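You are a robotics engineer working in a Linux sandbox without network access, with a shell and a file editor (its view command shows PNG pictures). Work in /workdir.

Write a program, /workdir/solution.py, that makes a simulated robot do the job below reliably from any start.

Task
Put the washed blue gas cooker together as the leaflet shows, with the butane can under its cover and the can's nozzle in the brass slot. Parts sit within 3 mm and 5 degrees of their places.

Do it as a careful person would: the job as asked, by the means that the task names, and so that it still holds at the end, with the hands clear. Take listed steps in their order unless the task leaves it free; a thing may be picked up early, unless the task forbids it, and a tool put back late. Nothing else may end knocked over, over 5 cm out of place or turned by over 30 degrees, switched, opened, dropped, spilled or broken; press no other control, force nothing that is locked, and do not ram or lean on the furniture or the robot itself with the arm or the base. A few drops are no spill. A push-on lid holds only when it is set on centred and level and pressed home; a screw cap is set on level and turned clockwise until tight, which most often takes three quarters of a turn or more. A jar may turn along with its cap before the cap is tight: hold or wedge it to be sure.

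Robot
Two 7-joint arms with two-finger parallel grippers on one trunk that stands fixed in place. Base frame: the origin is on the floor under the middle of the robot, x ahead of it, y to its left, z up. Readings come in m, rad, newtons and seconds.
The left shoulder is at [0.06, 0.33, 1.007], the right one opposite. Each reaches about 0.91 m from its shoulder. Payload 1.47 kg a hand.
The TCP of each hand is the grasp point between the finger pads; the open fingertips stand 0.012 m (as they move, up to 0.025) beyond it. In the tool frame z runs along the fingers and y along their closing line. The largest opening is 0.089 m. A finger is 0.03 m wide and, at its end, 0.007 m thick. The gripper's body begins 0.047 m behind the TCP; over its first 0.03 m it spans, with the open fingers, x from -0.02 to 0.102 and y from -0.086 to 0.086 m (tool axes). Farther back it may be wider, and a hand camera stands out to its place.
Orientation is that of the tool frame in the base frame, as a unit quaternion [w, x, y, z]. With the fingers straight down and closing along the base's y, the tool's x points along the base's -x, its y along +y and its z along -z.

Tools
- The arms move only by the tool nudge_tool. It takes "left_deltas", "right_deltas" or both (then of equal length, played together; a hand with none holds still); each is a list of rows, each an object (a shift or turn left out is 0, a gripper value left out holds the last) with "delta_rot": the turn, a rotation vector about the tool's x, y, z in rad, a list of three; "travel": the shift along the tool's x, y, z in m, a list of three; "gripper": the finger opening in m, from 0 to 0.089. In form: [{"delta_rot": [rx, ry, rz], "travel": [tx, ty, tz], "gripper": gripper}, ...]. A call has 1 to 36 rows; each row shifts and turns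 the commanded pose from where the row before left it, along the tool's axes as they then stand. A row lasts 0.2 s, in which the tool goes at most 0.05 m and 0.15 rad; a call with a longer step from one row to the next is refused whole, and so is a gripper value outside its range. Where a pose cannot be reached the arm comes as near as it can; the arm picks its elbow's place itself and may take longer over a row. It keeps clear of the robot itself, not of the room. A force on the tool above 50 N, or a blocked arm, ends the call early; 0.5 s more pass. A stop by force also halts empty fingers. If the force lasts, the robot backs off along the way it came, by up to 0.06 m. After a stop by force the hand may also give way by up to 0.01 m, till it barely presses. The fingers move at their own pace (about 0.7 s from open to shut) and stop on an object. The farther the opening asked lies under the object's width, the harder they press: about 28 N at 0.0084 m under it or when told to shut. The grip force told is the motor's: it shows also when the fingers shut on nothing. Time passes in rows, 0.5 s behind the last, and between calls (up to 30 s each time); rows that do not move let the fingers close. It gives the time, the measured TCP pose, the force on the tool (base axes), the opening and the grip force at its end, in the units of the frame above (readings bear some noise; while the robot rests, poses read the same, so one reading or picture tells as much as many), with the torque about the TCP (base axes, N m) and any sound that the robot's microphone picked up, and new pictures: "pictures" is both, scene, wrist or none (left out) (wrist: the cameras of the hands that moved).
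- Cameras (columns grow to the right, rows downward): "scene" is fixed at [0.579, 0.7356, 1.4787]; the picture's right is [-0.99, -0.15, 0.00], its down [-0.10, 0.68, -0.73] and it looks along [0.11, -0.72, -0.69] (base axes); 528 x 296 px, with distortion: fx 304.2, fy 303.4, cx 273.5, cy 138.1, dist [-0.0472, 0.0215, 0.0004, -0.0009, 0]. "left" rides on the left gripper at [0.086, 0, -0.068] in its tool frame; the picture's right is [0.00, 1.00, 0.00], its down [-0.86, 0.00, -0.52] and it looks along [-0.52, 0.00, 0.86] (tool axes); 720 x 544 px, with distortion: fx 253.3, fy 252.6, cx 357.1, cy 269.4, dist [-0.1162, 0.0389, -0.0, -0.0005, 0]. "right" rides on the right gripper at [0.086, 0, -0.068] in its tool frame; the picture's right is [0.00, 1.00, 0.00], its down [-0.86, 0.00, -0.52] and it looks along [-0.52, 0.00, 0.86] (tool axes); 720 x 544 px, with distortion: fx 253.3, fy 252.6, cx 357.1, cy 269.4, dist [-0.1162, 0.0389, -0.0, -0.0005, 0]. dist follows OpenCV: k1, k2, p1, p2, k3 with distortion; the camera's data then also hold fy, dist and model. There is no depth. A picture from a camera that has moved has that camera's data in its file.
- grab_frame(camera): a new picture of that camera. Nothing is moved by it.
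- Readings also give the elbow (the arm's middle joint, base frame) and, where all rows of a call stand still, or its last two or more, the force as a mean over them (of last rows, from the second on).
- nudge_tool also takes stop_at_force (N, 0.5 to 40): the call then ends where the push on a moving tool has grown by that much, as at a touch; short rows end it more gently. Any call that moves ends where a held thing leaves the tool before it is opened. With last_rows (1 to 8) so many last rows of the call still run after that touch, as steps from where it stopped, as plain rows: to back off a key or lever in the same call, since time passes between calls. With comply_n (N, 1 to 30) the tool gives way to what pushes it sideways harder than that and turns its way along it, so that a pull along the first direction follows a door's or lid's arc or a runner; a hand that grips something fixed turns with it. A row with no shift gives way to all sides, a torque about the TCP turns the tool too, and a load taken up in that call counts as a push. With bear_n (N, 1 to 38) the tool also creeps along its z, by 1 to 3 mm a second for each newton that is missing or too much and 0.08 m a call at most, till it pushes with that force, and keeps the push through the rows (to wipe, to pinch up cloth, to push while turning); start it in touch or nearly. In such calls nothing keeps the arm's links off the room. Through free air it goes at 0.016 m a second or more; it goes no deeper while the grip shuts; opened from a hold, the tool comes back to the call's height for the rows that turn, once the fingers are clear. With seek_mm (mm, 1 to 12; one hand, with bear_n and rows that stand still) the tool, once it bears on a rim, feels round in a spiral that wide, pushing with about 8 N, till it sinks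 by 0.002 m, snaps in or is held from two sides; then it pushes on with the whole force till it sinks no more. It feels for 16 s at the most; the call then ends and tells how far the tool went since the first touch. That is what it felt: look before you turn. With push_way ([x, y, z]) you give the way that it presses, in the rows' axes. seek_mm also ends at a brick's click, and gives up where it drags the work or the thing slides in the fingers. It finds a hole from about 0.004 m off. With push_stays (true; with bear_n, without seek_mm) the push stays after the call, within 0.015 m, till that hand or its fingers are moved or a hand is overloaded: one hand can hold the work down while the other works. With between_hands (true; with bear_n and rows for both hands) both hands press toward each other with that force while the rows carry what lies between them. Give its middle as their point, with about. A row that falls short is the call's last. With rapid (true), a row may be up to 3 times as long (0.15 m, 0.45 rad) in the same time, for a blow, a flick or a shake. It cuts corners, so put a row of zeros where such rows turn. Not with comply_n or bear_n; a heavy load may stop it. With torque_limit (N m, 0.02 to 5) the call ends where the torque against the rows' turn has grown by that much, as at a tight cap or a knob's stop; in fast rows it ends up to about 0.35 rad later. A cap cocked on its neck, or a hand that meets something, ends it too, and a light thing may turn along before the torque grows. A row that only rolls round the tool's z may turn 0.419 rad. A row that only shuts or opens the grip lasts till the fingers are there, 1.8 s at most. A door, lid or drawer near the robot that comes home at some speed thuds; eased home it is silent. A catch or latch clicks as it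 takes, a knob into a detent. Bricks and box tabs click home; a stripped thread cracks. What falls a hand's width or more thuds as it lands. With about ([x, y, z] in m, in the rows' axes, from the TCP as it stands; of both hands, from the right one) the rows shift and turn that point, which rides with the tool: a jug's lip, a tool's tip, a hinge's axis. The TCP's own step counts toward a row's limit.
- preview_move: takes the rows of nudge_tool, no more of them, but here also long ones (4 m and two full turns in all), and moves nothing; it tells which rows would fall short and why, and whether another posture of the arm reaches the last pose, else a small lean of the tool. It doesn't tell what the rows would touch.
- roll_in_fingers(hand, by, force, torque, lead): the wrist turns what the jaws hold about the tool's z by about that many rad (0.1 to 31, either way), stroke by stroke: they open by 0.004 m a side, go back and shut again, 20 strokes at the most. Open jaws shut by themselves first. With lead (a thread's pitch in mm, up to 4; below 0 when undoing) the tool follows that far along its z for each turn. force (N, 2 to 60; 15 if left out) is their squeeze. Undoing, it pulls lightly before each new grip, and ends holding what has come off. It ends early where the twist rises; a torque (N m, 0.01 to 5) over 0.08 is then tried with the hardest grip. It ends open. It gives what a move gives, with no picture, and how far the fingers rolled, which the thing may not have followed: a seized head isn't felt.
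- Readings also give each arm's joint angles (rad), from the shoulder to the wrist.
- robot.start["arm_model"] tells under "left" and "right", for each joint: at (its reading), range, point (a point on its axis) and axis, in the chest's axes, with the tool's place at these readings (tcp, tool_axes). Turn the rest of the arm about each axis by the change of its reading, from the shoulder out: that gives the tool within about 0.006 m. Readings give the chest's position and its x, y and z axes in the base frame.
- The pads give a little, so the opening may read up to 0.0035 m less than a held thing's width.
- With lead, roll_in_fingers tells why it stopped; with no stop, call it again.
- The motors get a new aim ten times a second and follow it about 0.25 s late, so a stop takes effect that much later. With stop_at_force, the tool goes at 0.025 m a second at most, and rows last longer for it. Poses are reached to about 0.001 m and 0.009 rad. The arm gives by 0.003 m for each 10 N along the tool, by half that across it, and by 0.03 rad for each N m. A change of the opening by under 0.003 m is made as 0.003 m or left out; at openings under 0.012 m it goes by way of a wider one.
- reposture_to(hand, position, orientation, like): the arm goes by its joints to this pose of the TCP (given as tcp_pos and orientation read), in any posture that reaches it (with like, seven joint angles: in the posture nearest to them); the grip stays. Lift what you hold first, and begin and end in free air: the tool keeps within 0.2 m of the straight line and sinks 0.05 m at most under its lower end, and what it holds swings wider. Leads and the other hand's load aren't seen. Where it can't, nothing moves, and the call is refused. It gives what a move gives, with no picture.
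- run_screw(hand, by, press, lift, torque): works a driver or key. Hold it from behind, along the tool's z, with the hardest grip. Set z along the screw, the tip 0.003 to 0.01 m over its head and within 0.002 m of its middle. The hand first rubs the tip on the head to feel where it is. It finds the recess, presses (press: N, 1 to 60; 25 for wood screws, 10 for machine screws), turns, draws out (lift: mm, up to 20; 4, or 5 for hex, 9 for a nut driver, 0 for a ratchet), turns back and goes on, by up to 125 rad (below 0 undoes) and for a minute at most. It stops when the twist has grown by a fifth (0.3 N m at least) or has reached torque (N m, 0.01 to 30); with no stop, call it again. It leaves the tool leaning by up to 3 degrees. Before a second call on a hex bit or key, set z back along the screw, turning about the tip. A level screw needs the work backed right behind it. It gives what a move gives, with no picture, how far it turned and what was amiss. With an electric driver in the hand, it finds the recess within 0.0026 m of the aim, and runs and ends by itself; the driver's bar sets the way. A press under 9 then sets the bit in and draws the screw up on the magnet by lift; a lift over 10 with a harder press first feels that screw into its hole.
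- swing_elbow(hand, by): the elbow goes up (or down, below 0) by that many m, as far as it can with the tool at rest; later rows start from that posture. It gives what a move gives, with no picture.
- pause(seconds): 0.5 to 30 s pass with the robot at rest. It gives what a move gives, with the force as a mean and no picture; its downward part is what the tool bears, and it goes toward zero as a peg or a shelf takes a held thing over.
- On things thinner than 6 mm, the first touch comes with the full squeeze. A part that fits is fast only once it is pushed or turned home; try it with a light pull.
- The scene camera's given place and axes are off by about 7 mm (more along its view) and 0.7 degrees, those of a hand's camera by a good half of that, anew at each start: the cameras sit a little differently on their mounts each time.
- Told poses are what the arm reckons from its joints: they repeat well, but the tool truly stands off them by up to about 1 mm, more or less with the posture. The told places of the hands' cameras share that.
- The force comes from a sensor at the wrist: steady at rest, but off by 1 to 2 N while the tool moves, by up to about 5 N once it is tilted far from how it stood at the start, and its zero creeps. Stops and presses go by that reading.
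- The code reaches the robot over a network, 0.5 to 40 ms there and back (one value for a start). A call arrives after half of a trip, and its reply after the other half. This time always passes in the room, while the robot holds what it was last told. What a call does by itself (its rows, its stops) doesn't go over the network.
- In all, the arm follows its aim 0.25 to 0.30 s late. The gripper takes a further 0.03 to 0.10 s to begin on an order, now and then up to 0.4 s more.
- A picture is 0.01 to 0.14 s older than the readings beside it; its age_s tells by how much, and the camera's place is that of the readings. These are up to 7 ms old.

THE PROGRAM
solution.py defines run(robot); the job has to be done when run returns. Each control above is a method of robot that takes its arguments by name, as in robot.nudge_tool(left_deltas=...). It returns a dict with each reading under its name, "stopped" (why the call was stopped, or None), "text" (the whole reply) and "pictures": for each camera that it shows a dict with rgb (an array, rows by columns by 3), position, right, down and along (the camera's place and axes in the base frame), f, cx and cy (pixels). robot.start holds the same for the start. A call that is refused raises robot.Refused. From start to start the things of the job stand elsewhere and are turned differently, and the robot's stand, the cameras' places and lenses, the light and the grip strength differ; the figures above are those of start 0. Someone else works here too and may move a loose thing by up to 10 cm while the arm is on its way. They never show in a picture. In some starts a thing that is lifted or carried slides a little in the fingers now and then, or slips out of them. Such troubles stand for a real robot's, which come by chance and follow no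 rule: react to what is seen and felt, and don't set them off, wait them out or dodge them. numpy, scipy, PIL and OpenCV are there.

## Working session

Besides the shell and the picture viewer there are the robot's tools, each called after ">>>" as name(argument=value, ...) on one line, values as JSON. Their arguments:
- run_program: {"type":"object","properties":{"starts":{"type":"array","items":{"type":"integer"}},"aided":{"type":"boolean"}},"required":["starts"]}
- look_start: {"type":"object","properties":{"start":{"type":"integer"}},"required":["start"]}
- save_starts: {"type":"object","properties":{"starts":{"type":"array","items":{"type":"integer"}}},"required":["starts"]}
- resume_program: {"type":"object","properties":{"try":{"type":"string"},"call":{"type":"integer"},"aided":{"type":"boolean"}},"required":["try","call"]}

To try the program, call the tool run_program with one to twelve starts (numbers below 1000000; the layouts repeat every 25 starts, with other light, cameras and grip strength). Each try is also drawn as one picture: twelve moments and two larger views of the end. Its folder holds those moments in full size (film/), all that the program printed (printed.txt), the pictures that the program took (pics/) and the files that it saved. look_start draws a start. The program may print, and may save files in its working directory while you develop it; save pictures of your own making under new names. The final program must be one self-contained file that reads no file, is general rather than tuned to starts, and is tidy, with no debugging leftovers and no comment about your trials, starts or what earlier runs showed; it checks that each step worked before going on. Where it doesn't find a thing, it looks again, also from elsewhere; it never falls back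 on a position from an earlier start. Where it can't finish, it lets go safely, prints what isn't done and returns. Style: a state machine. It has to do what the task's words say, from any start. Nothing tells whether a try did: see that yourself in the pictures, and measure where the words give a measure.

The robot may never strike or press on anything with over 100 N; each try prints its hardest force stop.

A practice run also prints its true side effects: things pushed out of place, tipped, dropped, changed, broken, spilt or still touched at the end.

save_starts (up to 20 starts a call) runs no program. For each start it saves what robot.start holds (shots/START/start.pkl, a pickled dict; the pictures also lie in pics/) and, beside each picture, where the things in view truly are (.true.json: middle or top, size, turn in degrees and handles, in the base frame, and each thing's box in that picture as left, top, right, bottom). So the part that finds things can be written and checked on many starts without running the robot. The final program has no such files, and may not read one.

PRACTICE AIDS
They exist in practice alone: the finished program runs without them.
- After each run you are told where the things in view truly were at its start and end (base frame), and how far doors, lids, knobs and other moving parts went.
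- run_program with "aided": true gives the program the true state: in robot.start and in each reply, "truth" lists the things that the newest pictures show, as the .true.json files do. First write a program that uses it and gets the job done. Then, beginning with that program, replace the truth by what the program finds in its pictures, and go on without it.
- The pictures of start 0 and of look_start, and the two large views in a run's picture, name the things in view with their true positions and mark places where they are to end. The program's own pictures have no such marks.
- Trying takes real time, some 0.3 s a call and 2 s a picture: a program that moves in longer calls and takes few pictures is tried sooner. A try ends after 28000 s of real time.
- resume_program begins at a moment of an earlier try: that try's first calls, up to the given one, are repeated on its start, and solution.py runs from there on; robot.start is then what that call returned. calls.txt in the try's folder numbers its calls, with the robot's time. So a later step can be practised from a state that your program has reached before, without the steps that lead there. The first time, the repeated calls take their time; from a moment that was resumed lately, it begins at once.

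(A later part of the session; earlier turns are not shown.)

```bash
cd /workdir && ls -la . src dev runs v | head -120 && cat src/a_geom.py src/b_kin.py
```

```text
.:
total 48
drwxr-xr-x  9 agent agent  4096 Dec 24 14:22 .
drwxr-xr-x 22 root  root   4096 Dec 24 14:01 ..
drwxr-xr-x  2 agent agent  4096 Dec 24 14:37 dev
drwxr-xr-x  2 agent agent  4096 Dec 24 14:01 pics
drwxr-xr-x 10 agent agent  4096 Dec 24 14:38 runs
drwxr-xr-x 27 agent agent  4096 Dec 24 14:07 shots
-rw-r--r--  1 agent agent 10800 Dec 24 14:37 solution.py
drwxr-xr-x  2 agent agent  4096 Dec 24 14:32 src
drwxr-xr-x  3 agent agent  4096 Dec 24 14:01 start0
drwxr-xr-x  2 agent agent  4096 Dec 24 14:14 v

dev:
total 80
drwxr-xr-x 2 agent agent 4096 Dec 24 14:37 .
drwxr-xr-x 9 agent agent 4096 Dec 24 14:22 ..
-rw-r--r-- 1 agent agent 3272 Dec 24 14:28 ba.py
-rw-r--r-- 1 agent agent 1179 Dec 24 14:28 data.py
-rw-r--r-- 1 agent agent 1798 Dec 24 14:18 e1.py
-rw-r--r-- 1 agent agent 1806 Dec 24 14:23 e2.py
-rw-r--r-- 1 agent agent 1183 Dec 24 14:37 e3.py
-rw-r--r-- 1 agent agent 1440 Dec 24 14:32 env.py
-rw-r--r-- 1 agent agent 4358 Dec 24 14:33 joint.pkl
-rw-r--r-- 1 agent agent  857 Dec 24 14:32 m1.py
-rw-r--r-- 1 agent agent 4279 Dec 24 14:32 m2.py
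-rw-r--r-- 1 agent agent  754 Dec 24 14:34 m3.py
-rw-r--r-- 1 agent agent  674 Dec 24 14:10 mont.py
-rw-r--r-- 1 agent agent 3507 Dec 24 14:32 pm.py
-rw-r--r-- 1 agent agent  780 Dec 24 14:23 rec.py
-rw-r--r-- 1 agent agent 1015 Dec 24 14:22 t_kin.py
-rw-r--r-- 1 agent agent 1697 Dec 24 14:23 x2.py
-rw-r--r-- 1 agent agent 2501 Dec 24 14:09 xlib.py

runs:
total 40
drwxr-xr-x 10 agent agent 4096 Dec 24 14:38 .
drwxr-xr-x  9 agent agent 4096 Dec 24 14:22 ..
drwxr-xr-x  3 agent agent 4096 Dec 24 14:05 002_start1
drwxr-xr-x  4 agent agent 4096 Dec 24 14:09 004_start21
drwxr-xr-x  4 agent agent 4096 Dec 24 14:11 005_start21
drwxr-xr-x  4 agent agent 4096 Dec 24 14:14 006_start21
drwxr-xr-x  4 agent agent 4096 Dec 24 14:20 007_start3
drwxr-xr-x  4 agent agent 4096 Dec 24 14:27 008_start13
drwxr-xr-x  4 agent agent 4096 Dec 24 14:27 008_start22
drwxr-xr-x  4 agent agent 4096 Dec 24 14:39 009_start1

src:
total 44
drwxr-xr-x 2 agent agent 4096 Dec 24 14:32 .
drwxr-xr-x 9 agent agent 4096 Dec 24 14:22 ..
-rw-r--r-- 1 agent agent 2317 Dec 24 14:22 a_geom.py
-rw-r--r-- 1 agent agent 4823 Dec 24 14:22 b_kin.py
-rw-r--r-- 1 agent agent 8195 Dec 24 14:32 c_shapes.py
-rw-r--r-- 1 agent agent 9685 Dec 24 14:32 e_fit.py

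v:
total 11632
drwxr-xr-x 2 agent agent    4096 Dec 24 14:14 .
drwxr-xr-x 9 agent agent    4096 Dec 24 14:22 ..
-rw-r--r-- 1 agent agent 1810068 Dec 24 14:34 a.png
-rw-r--r-- 1 agent agent 2224415 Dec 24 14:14 b.png
-rw-r--r-- 1 agent agent 2387134 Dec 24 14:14 c.png
-rw-r--r-- 1 agent agent 2707348 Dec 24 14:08 scenes0.png
-rw-r--r-- 1 agent agent 2767884 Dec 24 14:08 scenes1.png
-rw-r--r-- 1 agent agent       0 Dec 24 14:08 truth.txt
"""Assembles the blue gas cooker as its leaflet shows.

The hand cameras find each part by fitting an edge model of it to their pictures.  A planner picks a hand
and a grasp that suit both the place where the part lies and its seat on the cooker.  A state machine
takes the parts through look, grasp, carry, align, seat, release and check, in the leaflet's order.
All lengths are in metres, angles in radians, and poses are 4 x 4 matrices in the base frame.
"""
import itertools
import math
import traceback

import cv2
import numpy as np
from scipy import ndimage
from scipy.spatial.transform import Rotation

# ---------------------------------------------------------------------------------------------- geometry

X, Y, Z = np.eye(3)
MM = 0.001
DEG = math.pi / 180


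def unit(v):
    v = np.asarray(v, float)
    return v / np.maximum(np.linalg.norm(v, axis=-1, keepdims=True), 1e-12)


def rot(vector):
    """The rotation matrix of a rotation vector."""
    return Rotation.from_rotvec(vector).as_matrix()


def rotvec(matrix):
    return Rotation.from_matrix(matrix).as_rotvec()


def pose(position=(0, 0, 0), rotation=None):
    T = np.eye(4)
    T[:3, 3] = position
    if rotation is not None:
        T[:3, :3] = rotation
    return T


def inverse(T):
    return pose(-T[:3, :3].T @ T[:3, 3], T[:3, :3].T)


def apply(T, points):
    return np.asarray(points) @ T[:3, :3].T + T[:3, 3]


def shifted(T, shift):
    """The pose moved by a shift given in the base frame."""
    return pose(T[:3, 3] + shift, T[:3, :3])


def turn_z(angle):
    return pose(rotation=rot(Z * angle))


def swing(a, b):
    """The rotation vector of the least turn that takes direction a to direction b."""
    axis = np.cross(a, b)
    if np.linalg.norm(axis) < 1e-9:
        axis = np.cross(a, X if abs(a[0]) < 0.9 else Y)
    return unit(axis) * angle_between(a, b)


def angle_between(a, b):
    return math.atan2(np.linalg.norm(np.cross(a, b)), np.dot(a, b))


def wrap(angle, period=2 * math.pi):
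    return (angle + period / 2) % period - period / 2


def heading(T):
    return math.atan2(T[1, 0], T[0, 0])


def gap(A, B):
    """The distance and the angle between two poses."""
    return np.linalg.norm(A[:3, 3] - B[:3, 3]), np.linalg.norm(rotvec(A[:3, :3].T @ B[:3, :3]))


FINGERS_DOWN = np.diag([-1.0, 1.0, -1.0])

# -------------------------------------------------------------------------------------------- kinematics


class Chain:
    """One arm's joints, with forward and inverse kinematics for many poses at a time."""

    def __init__(self, start, hand):
        model = start["arm_model"][hand]
        chest = pose(start["chest position"], np.array(start["chest axes"]).T)
        self.zero = np.array(model["at"])
        self.low, self.high = np.array(model["range"]).T
        self.axes = unit(np.array(model["axis"]) @ chest[:3, :3].T)
        self.points = apply(chest, model["point"])
        self.tool = pose(apply(chest, model["tcp"]), told_pose(start, hand)[:3, :3])
        self.shoulder = self.points[0]
        self.skews = np.array([np.cross(np.eye(3), a) for a in self.axes])

    def forward(self, q):
        """Tool rotations and positions, and each joint's axis and point, for rows of joint angles."""
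        R, t = np.tile(np.eye(3), (len(q), 1, 1)), np.zeros((len(q), 3))
        axes, points = [], []
        for j, K in enumerate(self.skews):
            axes.append(R @ self.axes[j])
            points.append(R @ self.points[j] + t)
            d = (q[:, j] - self.zero[j])[:, None, None]
            R = R @ (np.eye(3) + np.sin(d) * K + (1 - np.cos(d)) * (K @ K))
            t = points[-1] - R @ self.points[j]
        return R @ self.tool[:3, :3], R @ self.tool[:3, 3] + t, np.stack(axes, 1), np.stack(points, 1)

    def solve(self, targets, seeds, rounds=40, settle=0.25):
        """Damped least squares from the seeds; the spare joint settles toward an upright elbow."""
        targets = np.asarray(targets)
        q = np.array(np.broadcast_to(seeds, (len(targets), 7)), float)
        low, high = self.low + 0.04, self.high - 0.04
        high[3] = 2.75
        for k in range(rounds + 1):
            R, p, axes, points = self.forward(q)
            error = np.hstack([targets[:, :3, 3] - p, 0.2 * rotvec(targets[:, :3, :3] @ R.transpose(0, 2, 1))])
            if k == rounds:
                break
            J = np.concatenate([np.cross(axes, p[:, None] - points), 0.2 * axes], 2).transpose(0, 2, 1)
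            damping = 1e-5 + 0.05 * (error ** 2).sum(1)[:, None, None]
            Jinv = np.linalg.solve(J @ J.transpose(0, 2, 1) + damping * np.eye(6), J).transpose(0, 2, 1)
            wish = 3 * (np.maximum(low + 0.3 - q, 0) - np.maximum(q - high + 0.3, 0))
            wish[:, 2] -= 0.7 * q[:, 2]
            wish *= settle if k < rounds - 5 else 0
            step = wish + (Jinv @ (error[:, :, None] - J @ wish[:, :, None]))[:, :, 0]
            step /= np.maximum(1, np.abs(step).max(1, keepdims=True) / 0.4)
            q = np.clip(q + step, low, high)
        return q, np.linalg.norm(error, axis=1) < 0.5 * MM

    def strain(self, q):
        """How awkward postures are: near a joint's end, stretched out, or with a low elbow or wrist."""
        points = self.forward(q)[3]
        room = np.minimum(q - self.low, self.high - q)
        return (np.maximum(0.35 - room, 0).sum(1) * 4 + np.maximum(0.85 - q[:, 3], 0) * 4
                + np.maximum(q[:, 3] - 2.55, 0) * 4 + np.maximum(0.25 - np.abs(q[:, 5]), 0) * 2
                + np.maximum(self.shoulder[2] + 0.05 - points[:, 3, 2], 0) * 10 + 0.1 * np.abs(q[:, 2]))

    def postures(self, targets):
        """The least strained posture for each pose, and its strain (infinite where out of reach)."""
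        targets = np.asarray(targets)
        way = targets[:, :3, 3] - self.shoulder
        seeds = np.tile([0.0, 0.3, 0.0, 1.6, 0.0, 1.3, 0.0], (len(targets), 1))
        straight = self.forward(seeds[:1])[1][0] - self.shoulder
        seeds[:, 0] = wrap(np.arctan2(way[:, 1], way[:, 0]) - math.atan2(straight[1], straight[0])) * self.axes[0, 2]
        R, _, axes, _ = self.forward(seeds)
        local = R.transpose(0, 2, 1) @ targets[:, :3, :3]
        roll = np.arctan2(local[:, 1, 0] - local[:, 0, 1], local[:, 0, 0] + local[:, 1, 1])
        seeds[:, 6] = roll * np.sign((axes[:, 6] * R[:, :, 2]).sum(1))
        other = seeds.copy()
        other[:, 6] -= np.sign(seeds[:, 6]) * 2 * math.pi
        near_end = np.abs(seeds[:, 6]) > 2.2
        q, ok = self.solve(targets, np.clip(seeds, self.low, self.high))
        strain = np.where(ok, self.strain(q), np.inf)
        if near_end.any():
            q2, ok2 = self.solve(targets[near_end], np.clip(other[near_end], self.low, self.high))
            strain2 = np.where(ok2, self.strain(q2), np.inf)
            better = strain2 < strain[near_end]
            index = np.flatnonzero(near_end)[better]
            q[index], strain[index] = q2[better], strain2[better]
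        return q, strain


def told_pose(reply, hand):
    w, x, y, z = reply[hand + "_orientation"]
    return pose(reply[hand + "_tcp_pos"], Rotation.from_quat([x, y, z, w]).as_matrix())
```

```bash
cd /workdir && cat src/c_shapes.py src/e_fit.py
```

```text
# ------------------------------------------------------------------------------------------------ shapes
# A shape gives the distance of points from its surface, and samples along its edges.  A sample is one row:
# a point on the core of a rounded edge, the edge's direction, the normals of its two faces, its radius,
# its colour, and whether it shows also where both faces are seen.  Shapes are written down in millimetres.

ANY, BLUE, BRASS, BLACK, SILVER, GREEN, YELLOW = range(7)
POINT, ALONG, FACE_A, FACE_B, RADIUS, COLOUR, CREASE = slice(0, 3), slice(3, 6), slice(6, 9), slice(9, 12), 12, 13, 14


def samples(points, along, face_a, face_b, radius, colour, crease):
    rows = np.empty((len(points), 15))
    rows[:, POINT], rows[:, ALONG], rows[:, FACE_A], rows[:, FACE_B] = points, along, face_a, face_b
    rows[:, RADIUS:] = radius, colour, crease
    return rows


def spread(start, end, pitch):
    count = max(1, int(round(np.linalg.norm(np.subtract(end, start)) / pitch)))
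    return start + np.subtract(end, start) * ((np.arange(count) + 0.5) / count)[:, None]


class Box:
    """A box with rounded edges.  It shows no edges when its pitch is None."""

    def __init__(self, xs, ys, zs, colour=ANY, radius=0.0, pitch=None, crease=False, frame=None):
        low, high = np.array([xs, ys, zs], float).T * MM
        self.frame = (np.eye(4) if frame is None else frame) @ pose((low + high) / 2)
        self.half, self.radius, self.colour = np.abs(high - low) / 2, radius * MM, colour
        self.corners = apply(self.frame, np.array(list(itertools.product((-1, 1), repeat=3))) * self.half)
        rows = [np.empty((0, 15))]
        core, R = self.half - self.radius, self.frame[:3, :3]
        for k, sa, sb in itertools.product(range(3) if pitch else (), (-1, 1), (-1, 1)):
            a, b = np.eye(3)[(k + 1) % 3] * sa, np.eye(3)[(k + 2) % 3] * sb
            reach = np.eye(3)[k] * max(core[k] - MM, 0)
            points = apply(self.frame, spread(core * (a + b) - reach, core * (a + b) + reach, pitch * MM))
            rows.append(samples(points, R[:, k], R @ a, R @ b, self.radius, colour, crease))
        self.edges = np.vstack(rows)

    def distance(self, points):
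        q = np.abs((points - self.frame[:3, 3]) @ self.frame[:3, :3]) - self.half + self.radius
        outside = np.maximum(q, 0)
        return np.sqrt(np.einsum("ij,ij->i", outside, outside)) + np.minimum(q.max(1), 0) - self.radius


class Lathe:
    """A solid of revolution about z.  Its profile runs anticlockwise through (r, z[, radius[, crease]])."""

    CELL = 0.5 * MM

    def __init__(self, profile, colour, pitch=3.0, centre=(0, 0)):
        table = np.array([(*row, 0, 0)[:4] for row in profile], float) * [MM, MM, MM, 1]
        self.outline, self.colour, self.centre = table[:, :2], colour, np.array([*centre, 0.0]) * MM
        sides = np.roll(self.outline, -1, 0) - self.outline
        normals = unit(sides[:, ::-1] * [1, -1])
        rows = []
        for (r, z, radius, crease), before, after, side in zip(table, np.roll(normals, 1, 0), normals, sides):
            convex = before[0] * after[1] - before[1] * after[0] > 1e-6
            if r > 0 and (convex or crease):
                core = np.array([r, z]) - radius * (before + after) / (1 + before @ after)
                count = int(np.clip(2 * math.pi * r / (pitch * MM), 12, 120))
                a = (np.arange(count) + 0.5) * 2 * math.pi / count
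                out = np.c_[np.cos(a), np.sin(a), 0 * a]
                rows.append(samples(self.centre + out * core[0] + Z * core[1], np.cross(Z, out),
                                    out * before[0] + Z * before[1], out * after[0] + Z * after[1],
                                    radius, colour, crease))
            if after[0] > 0.999 and side[1] > 4 * MM:
                points = self.centre + spread(Z * (z + MM), Z * (z + side[1] - MM), pitch * MM)
                rows += [samples(points, Z * sign, 0, 0, r, colour, 0) for sign in (-1, 1)]
        self.edges = np.vstack(rows)
        r, low, high = self.outline[:, 0].max(), self.outline[:, 1].min(), self.outline[:, 1].max()
        self.corners = self.centre + np.array(list(itertools.product((-r, r), (-r, r), (low, high))))
        self.origin = np.array([0, low - 0.02])
        self.table = None

    def tabulate(self):
        outline = self.outline
        if outline[:, 0].min() <= 0:
            outline = np.where(outline <= [0, -np.inf], [-1, 0] + outline * [0, 1], outline)
        contour = (outline / MM).astype(np.float32)
        rs, zs = (np.arange(a, b + 0.02, self.CELL) / MM for a, b in zip(self.origin, self.outline.max(0)))
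        return np.array([[-cv2.pointPolygonTest(contour, (r, z), True) * MM for z in zs] for r in rs])

    def distance(self, points):
        if self.table is None:
            self.table = self.tabulate()
        p = points - self.centre
        cell = (np.stack([np.hypot(p[:, 0], p[:, 1]), p[:, 2]]) - self.origin[:, None]) / self.CELL
        inside = np.clip(cell, 0, np.array(self.table.shape)[:, None] - 1)
        near = ndimage.map_coordinates(self.table, inside, order=1)
        beyond = np.hypot(*(cell - inside)) * self.CELL
        return np.where(beyond > 0, np.hypot(near, beyond), near)


class Shape:
    """Boxes and lathes joined into one rigid thing."""

    def __init__(self, solids, marks=()):
        self.solids = solids
        corners = np.vstack([s.corners for s in solids])
        self.low, self.high = corners.min(0), corners.max(0)
        self.middle, self.reach = (self.low + self.high) / 2, np.linalg.norm(self.high - self.low) / 2
        edges = []
        for solid in solids:
            rows = solid.edges
            surface = rows[:, POINT] + unit(rows[:, FACE_A] + rows[:, FACE_B]) * rows[:, RADIUS, None]
            for other in solids:
                if other is not solid and len(rows):
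                    free = other.distance(surface) > 0.3 * MM
                    rows, surface = rows[free], surface[free]
            edges.append(rows)
        self.edges = np.vstack(edges + list(marks))

    def distance(self, points):
        return np.min([solid.distance(points) for solid in self.solids], 0)

    def hides(self, points, eye):
        """Which points the shape hides from the eye; all in the shape's own frame."""
        ray = eye - points
        length = np.linalg.norm(ray, axis=1)
        ray /= length[:, None]
        hidden = np.zeros(len(points), bool)
        inverse_ray = 1 / np.where(np.abs(ray) < 1e-9, 1e-9, ray)
        for solid in self.solids:
            ends = (np.array([solid.corners.min(0), solid.corners.max(0)])[:, None] - points) * inverse_ray
            t, leave = np.maximum(ends.min(0).max(1), 1.5 * MM), np.minimum(ends.max(0).min(1), length)
            live = np.flatnonzero((t < leave) & ~hidden)
            for _ in range(30):
                if not len(live):
                    break
                d = solid.distance(points[live] + ray[live] * t[live, None])
                hidden[live[d < -0.15 * MM]] = True
                t[live] += np.maximum(d, 0.9 * MM)
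                live = live[~hidden[live] & (t[live] < leave[live])]
        return hidden


def visible_edges(rows, eye):
    """The samples that show from the eye: their rows, surface points, outward normals, and which are outlines."""
    along = rows[:, ALONG]
    sight = eye - rows[:, POINT]
    sight -= along * (sight * along).sum(1, keepdims=True)
    span = np.linalg.norm(sight, axis=1)
    sight /= span[:, None]
    radius = rows[:, RADIUS]
    lean = np.minimum(radius / span, 0.99)
    a, b = ((rows[:, face] * sight).sum(1) - lean for face in (FACE_A, FACE_B))
    middle = rows[:, FACE_A] + rows[:, FACE_B]
    rod = ~middle.any(1)
    out = np.cross(along, sight)
    out *= np.where(rod | ((out * middle).sum(1) >= 0), 1, -1)[:, None]
    outline = rod | (a * b < 0)
    crease = ~outline & (a > 0) & (rows[:, CREASE] > 0)
    normal = np.where(outline[:, None], out * np.sqrt(1 - lean ** 2)[:, None] + sight * lean[:, None], unit(middle))
    keep = outline | crease
    return rows[keep], (rows[:, POINT] + normal * radius[:, None])[keep], out[keep], outline[keep]

# ------------------------------------------------------------------------------------------ edge fitting


def ramp(value, low, high):
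    return np.clip((value - low) / (high - low), 0, 1)


def told_camera(picture):
    u, _, v = np.linalg.svd(np.array([picture["right"], picture["down"], picture["along"]]).T)
    return pose(picture["position"], u @ v)


class View:
    """One picture of a hand camera, with its colour classes and the pose of the hand that took it."""

    def __init__(self, picture, opening, lens):
        self.lens, self.hand = lens, hand_shape(opening)
        self.tool = told_camera(picture) @ inverse(NOMINAL_MOUNT)
        self.focal = np.array([picture["f"], picture.get("fy", picture["f"])])
        self.centre = np.array([picture["cx"], picture["cy"]])
        self.dist = np.array(picture.get("dist", np.zeros(5)), float)
        self.size = np.array(picture["rgb"].shape[1::-1])
        self.image = cv2.GaussianBlur(np.asarray(picture["rgb"], np.float32), (0, 0), 0.7)
        self.classes = self.classify()

    def classify(self):
        """How well each pixel suits each colour class, after evening out the picture's colour cast."""
        image = cv2.GaussianBlur(self.image, (0, 0), 0.7) + 4
        few = image[::4, ::4].reshape(-1, 3)
        white = np.ones(3)
        for limit in (0.3, 0.16, 0.1):
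            even = few / white
            grey = few[(np.ptp(even, axis=1) < limit * even.max(1)) & (few.min(1) > 70) & (few.max(1) < 245)]
            if len(grey) > 200:
                white = np.median(grey / grey.mean(1, keepdims=True), 0)
        r, g, b = np.moveaxis(image / white.astype(np.float32), 2, 0)
        top, least = np.maximum(np.maximum(r, g), b), np.minimum(np.minimum(r, g), b)
        light = top / np.percentile(few.max(1), 85)
        warm, tint = (r - b) / (r + b), 1 - least / top
        classes = np.ones((7, *r.shape), np.float32)
        classes[BLUE] = ramp(-warm, 0.1, 0.2) * ramp(b / g, 1.0, 1.1) * ramp(b - r, 8, 16)
        classes[BRASS] = ramp(warm, 0.36, 0.5) * ramp(r / g, 1.08, 1.2)
        classes[BLACK] = ramp(-light, -0.5, -0.36) * ramp(least - top, -26, -14)
        classes[SILVER] = ramp(-tint, -0.3, -0.18) * ramp(light, 0.25, 0.4)
        classes[GREEN] = ramp(g / r, 1.2, 1.4) * ramp(g / b, 1.1, 1.25) * ramp(g - r, 10, 20)
        classes[YELLOW] = ramp(warm, 0.1, 0.18) * (1 - classes[BRASS]) * ramp(r / g, 0.9, 0.98) * ramp(light, 0.25, 0.4)
        return classes

    @property
    def camera(self):
        return self.tool @ self.lens.mount

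    def pixels(self, local):
        """Where points given in the camera's frame show."""
        depth = np.maximum(local[..., 2], 1e-3)
        x, y = np.clip(local[..., 0] / depth, -3, 3), np.clip(local[..., 1] / depth, -3, 3)
        k1, k2, p1, p2, k3 = self.dist
        r2 = x * x + y * y
        scale = 1 + r2 * (k1 + r2 * (k2 + r2 * k3))
        bent = np.stack([x * scale + 2 * p1 * x * y + p2 * (r2 + 2 * x * x),
                         y * scale + p1 * (r2 + 2 * y * y) + 2 * p2 * x * y], -1)
        return bent * self.focal + self.centre

    def project(self, points):
        return self.pixels(apply(inverse(self.camera), points))

    def within(self, pixels, border=6):
        return ((pixels > border) & (pixels < self.size - border)).all(-1)

    @staticmethod
    def read(image, pixels):
        flat = pixels.reshape(-1, pixels.shape[-2], 2).astype(np.float32)
        values = [cv2.remap(image, flat[k:k + 30000], None, cv2.INTER_LINEAR, borderMode=cv2.BORDER_REPLICATE)
                  for k in range(0, len(flat), 30000)]
        return np.concatenate(values).reshape(*pixels.shape[:-1], *image.shape[2:])


class Lens:
    """Where a hand's camera truly sits on the tool."""

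    def __init__(self):
        self.mount = NOMINAL_MOUNT.copy()


class Trace:
    """The visible edge samples of one shape in one view, and the picture's edges nearest to them."""

    STEP = 0.5

    def __init__(self, view, shape, T, others=()):
        self.view = view
        eye = view.camera[:3, 3]
        rows, points, out, outline = visible_edges(shape.edges, apply(inverse(T), eye))
        world = apply(T, points)
        keep = view.within(view.project(world))
        probe = world + out @ T[:3, :3].T * np.where(outline, 0.4 * MM, 0)[:, None]
        blockers = [(shape, T), *others] + ([] if shape is view.hand else [(view.hand, view.tool)])
        for other, place in blockers:
            back, live = inverse(place), np.flatnonzero(keep)
            keep[live[other.hides(apply(back, probe[live]), apply(back, eye))]] = False
        self.points, self.out, self.along = points[keep], out[keep], rows[keep, ALONG]
        self.outline, self.colour = outline[keep], rows[keep, COLOUR].astype(int)

    def place(self, T):
        """The samples in the camera's frame, their pixels, and the outward normals in the picture."""
        view = self.view
        M = inverse(view.camera) @ T
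        local = apply(M, self.points)
        pixels = view.pixels(local)
        along = unit(view.pixels(local + self.along @ M[:3, :3].T * 0.2 * MM) - pixels)
        normals = along[:, ::-1] * [1, -1]
        outward = view.pixels(local + self.out @ M[:3, :3].T * 0.2 * MM) - pixels
        return local, pixels, normals * np.where((normals * outward).sum(1) < 0, -1, 1)[:, None]

    def search(self, T, span):
        """Looks across each sample, up to span pixels far, for an edge with the right colour inside it."""
        view = self.view
        _, pixels, normals = self.place(T)
        offsets = np.arange(-span - 1, span + 1.01, self.STEP)
        line = pixels[:, None] + normals[:, None] * offsets[:, None]
        along = normals[:, None, ::-1] * [1, -1]
        profile = sum(view.read(view.image, line + along * k) for k in (-1.5, 0, 1.5)) / 3
        slope = np.linalg.norm(profile[:, 2:] - profile[:, :-2], axis=2) / (profile[:, 1:-1].max(2) + 60)
        suits = np.ones_like(slope)
        for colour in set(self.colour[self.outline]) - {ANY, SILVER}:
            mine = self.outline & (self.colour == colour)
            inside = view.read(view.classes[colour], line[mine, 1:-1] - normals[mine, None] * 1.8)
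            suits[mine] = 0.25 + 0.75 * inside
        before, here, after = slope[:, :-2], slope[:, 1:-1], slope[:, 2:]
        merit = np.where((here >= before) & (here > after), np.sqrt(here) * suits[:, 1:-1], 0)
        merit *= np.exp(-0.5 * (offsets[2:-2] / (0.6 * span)) ** 2)
        rows, best = np.arange(len(pixels)), merit.argmax(1)
        a, b, c = before[rows, best], here[rows, best], after[rows, best]
        offset = offsets[2:-2][best] + self.STEP * np.clip(0.5 * (a - c) / np.minimum(a - 2 * b + c, -1e-9), -1, 1)
        self.strength = ramp(b, 0.015, 0.07) * suits[:, 1:-1][rows, best] * (merit[rows, best] > 0)
        self.targets, self.normals, self.offset = pixels + normals * offset[:, None], normals, offset

    def equations(self, T, scale):
        """Weights and misses in pixels, and their slopes for moving the shape and for moving the camera."""
        view = self.view
        camera = view.camera
        local = apply(inverse(camera) @ T, self.points)
        pixels = view.pixels(local)
        miss = ((pixels - self.targets) * self.normals).sum(1)
        slope = np.stack([((view.pixels(local + e * 1e-5) - pixels) * self.normals).sum(1) for e in np.eye(3)], 1) / 1e-5
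        weight = self.strength * np.where(self.outline, 1, 0.5) / (1 + (miss / scale) ** 2) ** 2
        world = slope @ camera[:3, :3].T
        by_shape = np.hstack([world, np.cross(self.points @ T[:3, :3].T, world)])
        return weight, miss, by_shape, -np.hstack([slope, np.cross(local, slope)])

    def agreement(self):
        """The weighted count of samples that lie on an edge of the picture, and the count of all."""
        weight = np.where(self.outline, 1, 0.5)
        return (weight * ramp(self.strength, 0.1, 0.6) * ramp(-np.abs(self.offset), -1.5, -0.7)).sum(), weight.sum()


def nudged(T, step):
    """The pose after a small shift and a small turn about its own origin, both along the base's axes."""
    return pose(T[:3, 3] + step[:3], rot(step[3:]) @ T[:3, :3])


def offset_from(T, reference):
    return np.r_[T[:3, 3] - reference[:3, 3], rotvec(T[:3, :3] @ reference[:3, :3].T)]


class Fit:
    """A pose found in pictures, the share of the model's edges that bear it out, and how many were in view."""

    def __init__(self, T, score, seen):
        self.pose, self.score, self.seen = T, score, seen


def fit_pose(shape, T, views, others=(), spans=(8, 5, 3, 2, 2), slack=(0.02, 0.02, 0.02, 0.3, 0.3, 0.3), axes=None):
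    """Moves a shape till its edges lie on those in the views.  slack says how far it may stray along the axes."""
    first = T
    turn = np.kron(np.eye(2), np.eye(3) if axes is None else axes)
    prior = turn @ np.diag(1 / np.square(slack)) @ turn.T
    traces = []
    for k, span in enumerate(spans):
        if k % 2 == 0:
            traces = [t for t in (Trace(view, shape, T, others) for view in views) if len(t.points) > 5]
        for trace in traces:
            trace.search(T, span)
        for _ in range(3):
            A, b = prior.copy(), prior @ offset_from(T, first)
            for trace in traces:
                weight, miss, J, _ = trace.equations(T, max(0.5 * span, 0.8))
                A += J.T @ (J * weight[:, None])
                b += J.T @ (weight * miss)
            T = nudged(T, -np.linalg.solve(A, b))
    for trace in traces:
        trace.search(T, 2)
    good, seen = np.sum([(0, 0)] + [trace.agreement() for trace in traces], 0)
    return Fit(T, good / max(seen, 1), seen)
```

```bash
cd /workdir && cat dev/pm.py dev/env.py dev/data.py dev/rec.py dev/x2.py dev/mont.py
```

```text
# parametric models for measuring (development only)
P=dict(
 bx=46,bh=65,bfoot=4,bay=20,br=3,bw=95,bl=130,px=-42,pr=11,pin=7,pch=2.5,
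 kx=88,kw=34,k0=-77,k1=-62,kh=66,s0=64,s1=76,sh=66,sw=34,c0=-35,c1=47,ch=42,slot=5,slotz=48,
 # cover
 vw=38,vl=82,vh=70,hw=6.5,hl=23,hr=2,
 # support
 sro=65.5,sri=61.5,srh=9,spi=51,spo=61,spt=2.5,bi=33,bo=74,bz=45,bt=2.5,
 # pan
 nr=70.5,nri=68,nhole=12,nfl=1.5,nrb=70.5,nrf=68,
 # cup
 ustem=17,uz=13,uin=19.5,ufl=17,uhole=12,
 # ring
 gz=6,gstub=18,ghole=13,
 # cap
 az=6,ach=2,
 # can
 cg0=28,cg1=88,csh=98,cnr=16,cn0=116,cn1=123,cnz=2.8,cbulge=22,
 # hand
 fw=15,ft=7,ftip=12,fstep=-8,fth=12,fpad=-25,palmx=37,palmz=-72,
)
NOMINAL_MOUNT = pose([0.0866, 0, -0.068], np.array([[0, 1, 0], [-0.8557, 0, -0.5175], [-0.5175, 0, 0.8557]]).T)
def make(name,p=P):
    g=type('G',(),p)
    if name=='body':
        return Shape([Box((-g.bl,g.bx),(-g.bw,g.bw),(g.bfoot,g.bh),BLUE,g.br,6),Box((-g.bl+5,g.bl),(-g.bw,g.bw),(g.bfoot,g.bay),BLUE,g.br,6),
            Lathe([(g.pin,60),(g.pr,60),(g.pr,83-g.pch),(g.pr-g.pch,83),(g.pin,83,0,1)],SILVER,2.5,(g.px,0)),
            Box((g.kx-g.kw,g.kx-g.slot),(g.k0,g.k1),(18,g.kh),ANY,3,4),Box((g.kx+g.slot,g.kx+g.kw),(g.k0,g.k1),(18,g.kh),ANY,3,4),
            Box((g.kx-10,g.kx+10),(g.k0,g.k1),(18,g.slotz),ANY,0.5,3),
            Box((g.kx-g.sw,g.kx+g.sw),(g.s0,g.s1),(18,g.sh),SILVER,3,4),
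            *[Box((g.kx-32,g.kx+32),(c-3,c+3),(18,26),BLACK,0,4) for c in (g.c0,g.c1)],
            *[Box((g.kx+s*28,g.kx+s*32),(c-3,c+3),(18,g.ch),BLACK,0,4) for c in (g.c0,g.c1) for s in (-1,1)],
            Box((0,30),(-113,-95),(20,50))])
    if name=='cover':
        return Shape([Box((-g.vw,g.vw),(-g.vl,g.vl),(0,g.vh),BLUE,0.3,5,True),Box((-g.hw,g.hw),(-g.hl,g.hl),(g.vh-4,84),BLACK,g.hr,3)])
    if name=='support':
        S=[Lathe([(g.sri,0),(g.sro,0),(g.sro,g.srh,.5),(g.sri,g.srh,.5)],BLACK,4)]
        for k in range(4):
            f=turn_z((45+90*k)*DEG)
            S+=[Box((g.spi,g.spo),(-g.spt,g.spt),(0,g.bz+2),BLACK,.7,4,frame=f),Box((g.bi,g.bo),(-g.bt,g.bt),(g.bz,57),BLACK,.7,4,frame=f)]
        return Shape(S)
    if name=='pan':
        return Shape([Lathe([(g.nhole,0),(g.nrb,0,1),(g.nr,16,.8),(g.nri,16,.8),(g.nrf,g.nfl,0,1),(g.nhole,g.nfl)],SILVER,4)])
    if name=='cup':
        return Shape([Lathe([(g.uhole,0),(g.ustem,0,.5),(g.ustem,g.uz),(26,g.uz,.5),(26,24,1),(g.uin,24,1,1),(g.uin,g.ufl),(g.uhole,g.ufl,0,1)],SILVER,2.5)])
    if name=='ring':
        return Shape([Lathe([(g.ghole,0),(g.gstub,0,.5),(g.gstub,g.gz),(27,g.gz,.3),(27,17,1.2),(g.ghole,17,1,1)],BRASS,2.5)])
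    if name=='cap':
        return Shape([Lathe([(0,0),(12,0),(12,g.az),(28,g.az),(28,14-g.ach),(28-g.ach,14),(0,14)],BLACK,2.5)])
    if name=='can':
        return Shape([Lathe([(0,0),(28,0,2),(28,g.cg0,0,1),(28,g.cg1,0,1),(28,g.csh),(g.cbulge,(g.csh+g.cn0)/2+2),(g.cnr-1,g.cn0),(g.cnr,g.cn0),(g.cnr,g.cn1,.5,1),(g.cnz,g.cn1),(g.cnz,137),(0,137)],ANY,3)])
def finger_reach(opening):
    y=0.035465-(0.0889-opening)/2
    return math.sqrt(0.055**2-y*y)-0.042039
def hand_shape(opening,p=P):
    g=type('G',(),p); w=opening/2/MM; dz=finger_reach(opening)/MM; S=[]
    for s in (-1,1):
        S+=[Box((-g.fw,g.fw),(s*w,s*(w+g.ft)),(g.fpad+dz,g.ftip+dz),BLACK,0.8,2),
            Box((-g.fw,g.fw),(s*(w+3),s*(w+g.fth)),(-40+dz,g.fstep+dz),BLACK,0.8,2),
            Box((-20,20),(s*(w+3),s*(w+36)),(-60+dz,-27+dz)),Box((-20,20),(s*12,s*(w+30)),(-100,-50+dz))]
    return Shape(S+[Box((-g.palmx,g.palmx),(-50,50),(-150,g.palmz),ANY,8)])
import sys,time; sys.path.insert(0,'dev')
from data import *
for f in ('src/a_geom.py','src/b_kin.py','src/c_shapes.py','dev/pm.py','src/e_fit.py'): exec(compile(open(f).read(),f,'exec'))
np.set_printoptions(precision=2,suppress=True,linewidth=170)
def draw(view,items,centre=None,half=100,out=500,others=()):
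    px=[]
    for sh,T in items:
        t=Trace(view,sh,T,others)
        if len(t.points): px.append((t.place(T)[1],t.outline))
    if centre is None:
        allp=np.vstack([p for p,o in px]) if px else np.array([[360,270.]])
        centre=(allp.min(0)+allp.max(0))/2; half=max(np.ptp(allp,axis=0).max()/2+8,20)
    s=out/(2*half); M=np.array([[s,0,(half-centre[0])*s],[0,s,(half-centre[1])*s]])
    im=cv2.warpAffine(np.clip(view.image,0,255).astype(np.uint8),M,(out,out),flags=cv2.INTER_CUBIC)
    for p,o in px:
        for q,oo in zip(p@M[:,:2].T+M[:,2],o): cv2.circle(im,(int(q[0]*16),int(q[1]*16)),20,(255,0,0) if oo else (0,255,0),-1,cv2.LINE_AA,4)
    return im
def sheet(ims,cols,fn='v/a.png'):
    h,w=ims[0].shape[:2]; W=np.zeros((h*((len(ims)+cols-1)//cols),w*cols,3),np.uint8)
    for k,i in enumerate(ims): W[h*(k//cols):h*(k//cols+1),w*(k%cols):w*(k%cols+1)]=i
    Image.fromarray(W).save(fn)
def tpose(name,t):
    if name=='body': return pose([*t['centre'][:2],t['centre'][2]-0.0413],rot(Z*t['yaw']*DEG))@pose([0,0.009,0])
    return pose([*t['centre'][:2],t['centre'][2]-t['size'][2]/2],rot(Z*t['yaw']*DEG))
import pickle,glob,json,os,numpy as np
from PIL import Image
def load_run(d):
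    """list of (hand, picture dict, reply, truth dict) for the wrist pictures of a run"""
    f=glob.glob(d+'/**/log.pkl',recursive=True)[0]
    log=pickle.load(open(f,'rb'))
    files={h:sorted(glob.glob(f'{d}/pics/*_{h}.png')) for h in ('left','right','scene')}
    out=[];T={};last=None
    for name,kw,r in log:
        if 'left_tcp_pos' in r: last=r
        for t in r.get('truth') or []: T[t['name']]=t
        for h,p in r['pictures'].items():
            fn=files[h].pop(0)
            if h=='scene': continue
            j=json.load(open(fn[:-3]+'json')); assert np.allclose(j['position'],p['position'],atol=2e-4),fn
            p=dict(p); p['file']=fn
            out.append((h,p,last,dict(T)))
    return out,log
def rgb(p):
    if 'rgb' not in p: p['rgb']=np.array(Image.open(p['file']).convert('RGB'))
    return p
NAMES={'body':'blue cooker body','pan':'round drip pan','support':'black pan support','cup':'silver burner cup','ring':'brass flame ring','cap':'black burner cap','can':'green butane can','cover':'blue can cover','board':'yellow prep board','leaflet':'gas cooker leaflet'}

# ---- development only: records every reply
import pickle as _pickle
class Recorder:
    def __init__(self, robot):
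        self._robot = robot; self.start = robot.start; self.Refused = robot.Refused
        self.log = []; self._keep('start', {}, robot.start)
    def _keep(self, name, kw, r):
        d = {k: v for k, v in r.items() if k not in ('pictures', 'text')}
        d['pictures'] = {c: {k: v for k, v in p.items() if k != 'rgb'} for c, p in r.get('pictures', {}).items()}
        self.log.append((name, kw, d))
    def __getattr__(self, name):
        def call(**kw):
            r = getattr(self._robot, name)(**kw)
            self._keep(name, kw, r)
            return r
        return call
    def save(self):
        _pickle.dump(self.log, open('log.pkl', 'wb'))

CAM_P=np.array([0.086,0,-0.068]); CAM_A=np.array([-0.5175,0,0.8557])
class XA:
    def __init__(s,robot,h):
        s.r=robot;s.h=h;s.ch=Chain(robot.start,h);s.aim=told_pose(robot.start,h);s.last=robot.start
    def move(s,T,step=0.045,grip=None,**kw):
        w=rotvec(s.aim[:3,:3].T@T[:3,:3]);d=T[:3,3]-s.aim[:3,3]
        n=int(max(1,np.ceil(np.linalg.norm(d)/step),np.ceil(np.linalg.norm(w)/0.14)))
        rows=[{'travel':((s.aim[:3,:3]@rot(w*i/n)).T@d/n).tolist(),'delta_rot':(w/n).tolist()} for i in range(n)]
        if grip is not None: rows[0]['gripper']=grip
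        s.last=s.r.nudge_tool(**{s.h+'_deltas':rows},**kw); s.aim=T
        m=told_pose(s.last,s.h)
        if s.last['stopped'] or gap(m,T)[0]>0.003: print('short',s.last['stopped'],gap(m,T)); s.aim=m
        return s.last
    def travel(s,T,safe=0.98):
        up=shifted(T,Z*max(0,safe-T[2,3]))
        q,st=s.ch.postures([T,up])
        if not np.isfinite(st).all(): print('no reach',T[:3,3]); return False
        q=s.ch.solve([up],q[0],settle=0)[0][0]
        if s.aim[2,3]<safe: s.move(shifted(s.aim,Z*(safe-s.aim[2,3])))
        x,y,z,w=Rotation.from_matrix(up[:3,:3]).as_quat()
        try: s.last=s.r.reposture_to(hand=s.h,position=up[:3,3].tolist(),orientation=[w,x,y,z],like=q.tolist())
        except s.r.Refused as e: print('refused',e); return False
        s.aim=up; s.move(T); return True
    def look(s,target,dist,yaw,tilt):
        R=rot(Z*yaw)@rot(Y*tilt)@FINGERS_DOWN
        T=pose(np.array(target)-R@CAM_A*dist-R@CAM_P,R)
        if s.travel(T): s.move(T,pictures='wrist')
def truths(robot):
    out={}
    for n,k,r in robot.log:
        for t in r.get('truth') or []: out[t['name']]=t
    return out
import sys
from PIL import Image
# usage: mont.py out cols scale [crop=l,t,r,b] [rot] files...
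a=sys.argv[1:]
out,cols,sc=a[0],int(a[1]),float(a[2]); a=a[3:]
crop=None;rot=False
if a[0].startswith('crop='): crop=[int(v) for v in a[0][5:].split(',')]; a=a[1:]
if a[0]=='rot': rot=True; a=a[1:]
ims=[]
for f in a:
    im=Image.open(f).convert('RGB')
    if crop: im=im.crop(crop)
    if rot: im=im.rotate(180)
    ims.append(im.resize((int(im.width*sc),int(im.height*sc)),Image.LANCZOS))
w=max(i.width for i in ims);h=max(i.height for i in ims)
W=Image.new('RGB',(w*cols,h*((len(ims)+cols-1)//cols)))
for k,i in enumerate(ims): W.paste(i,(w*(k%cols),h*(k//cols)))
W.save(out)
```

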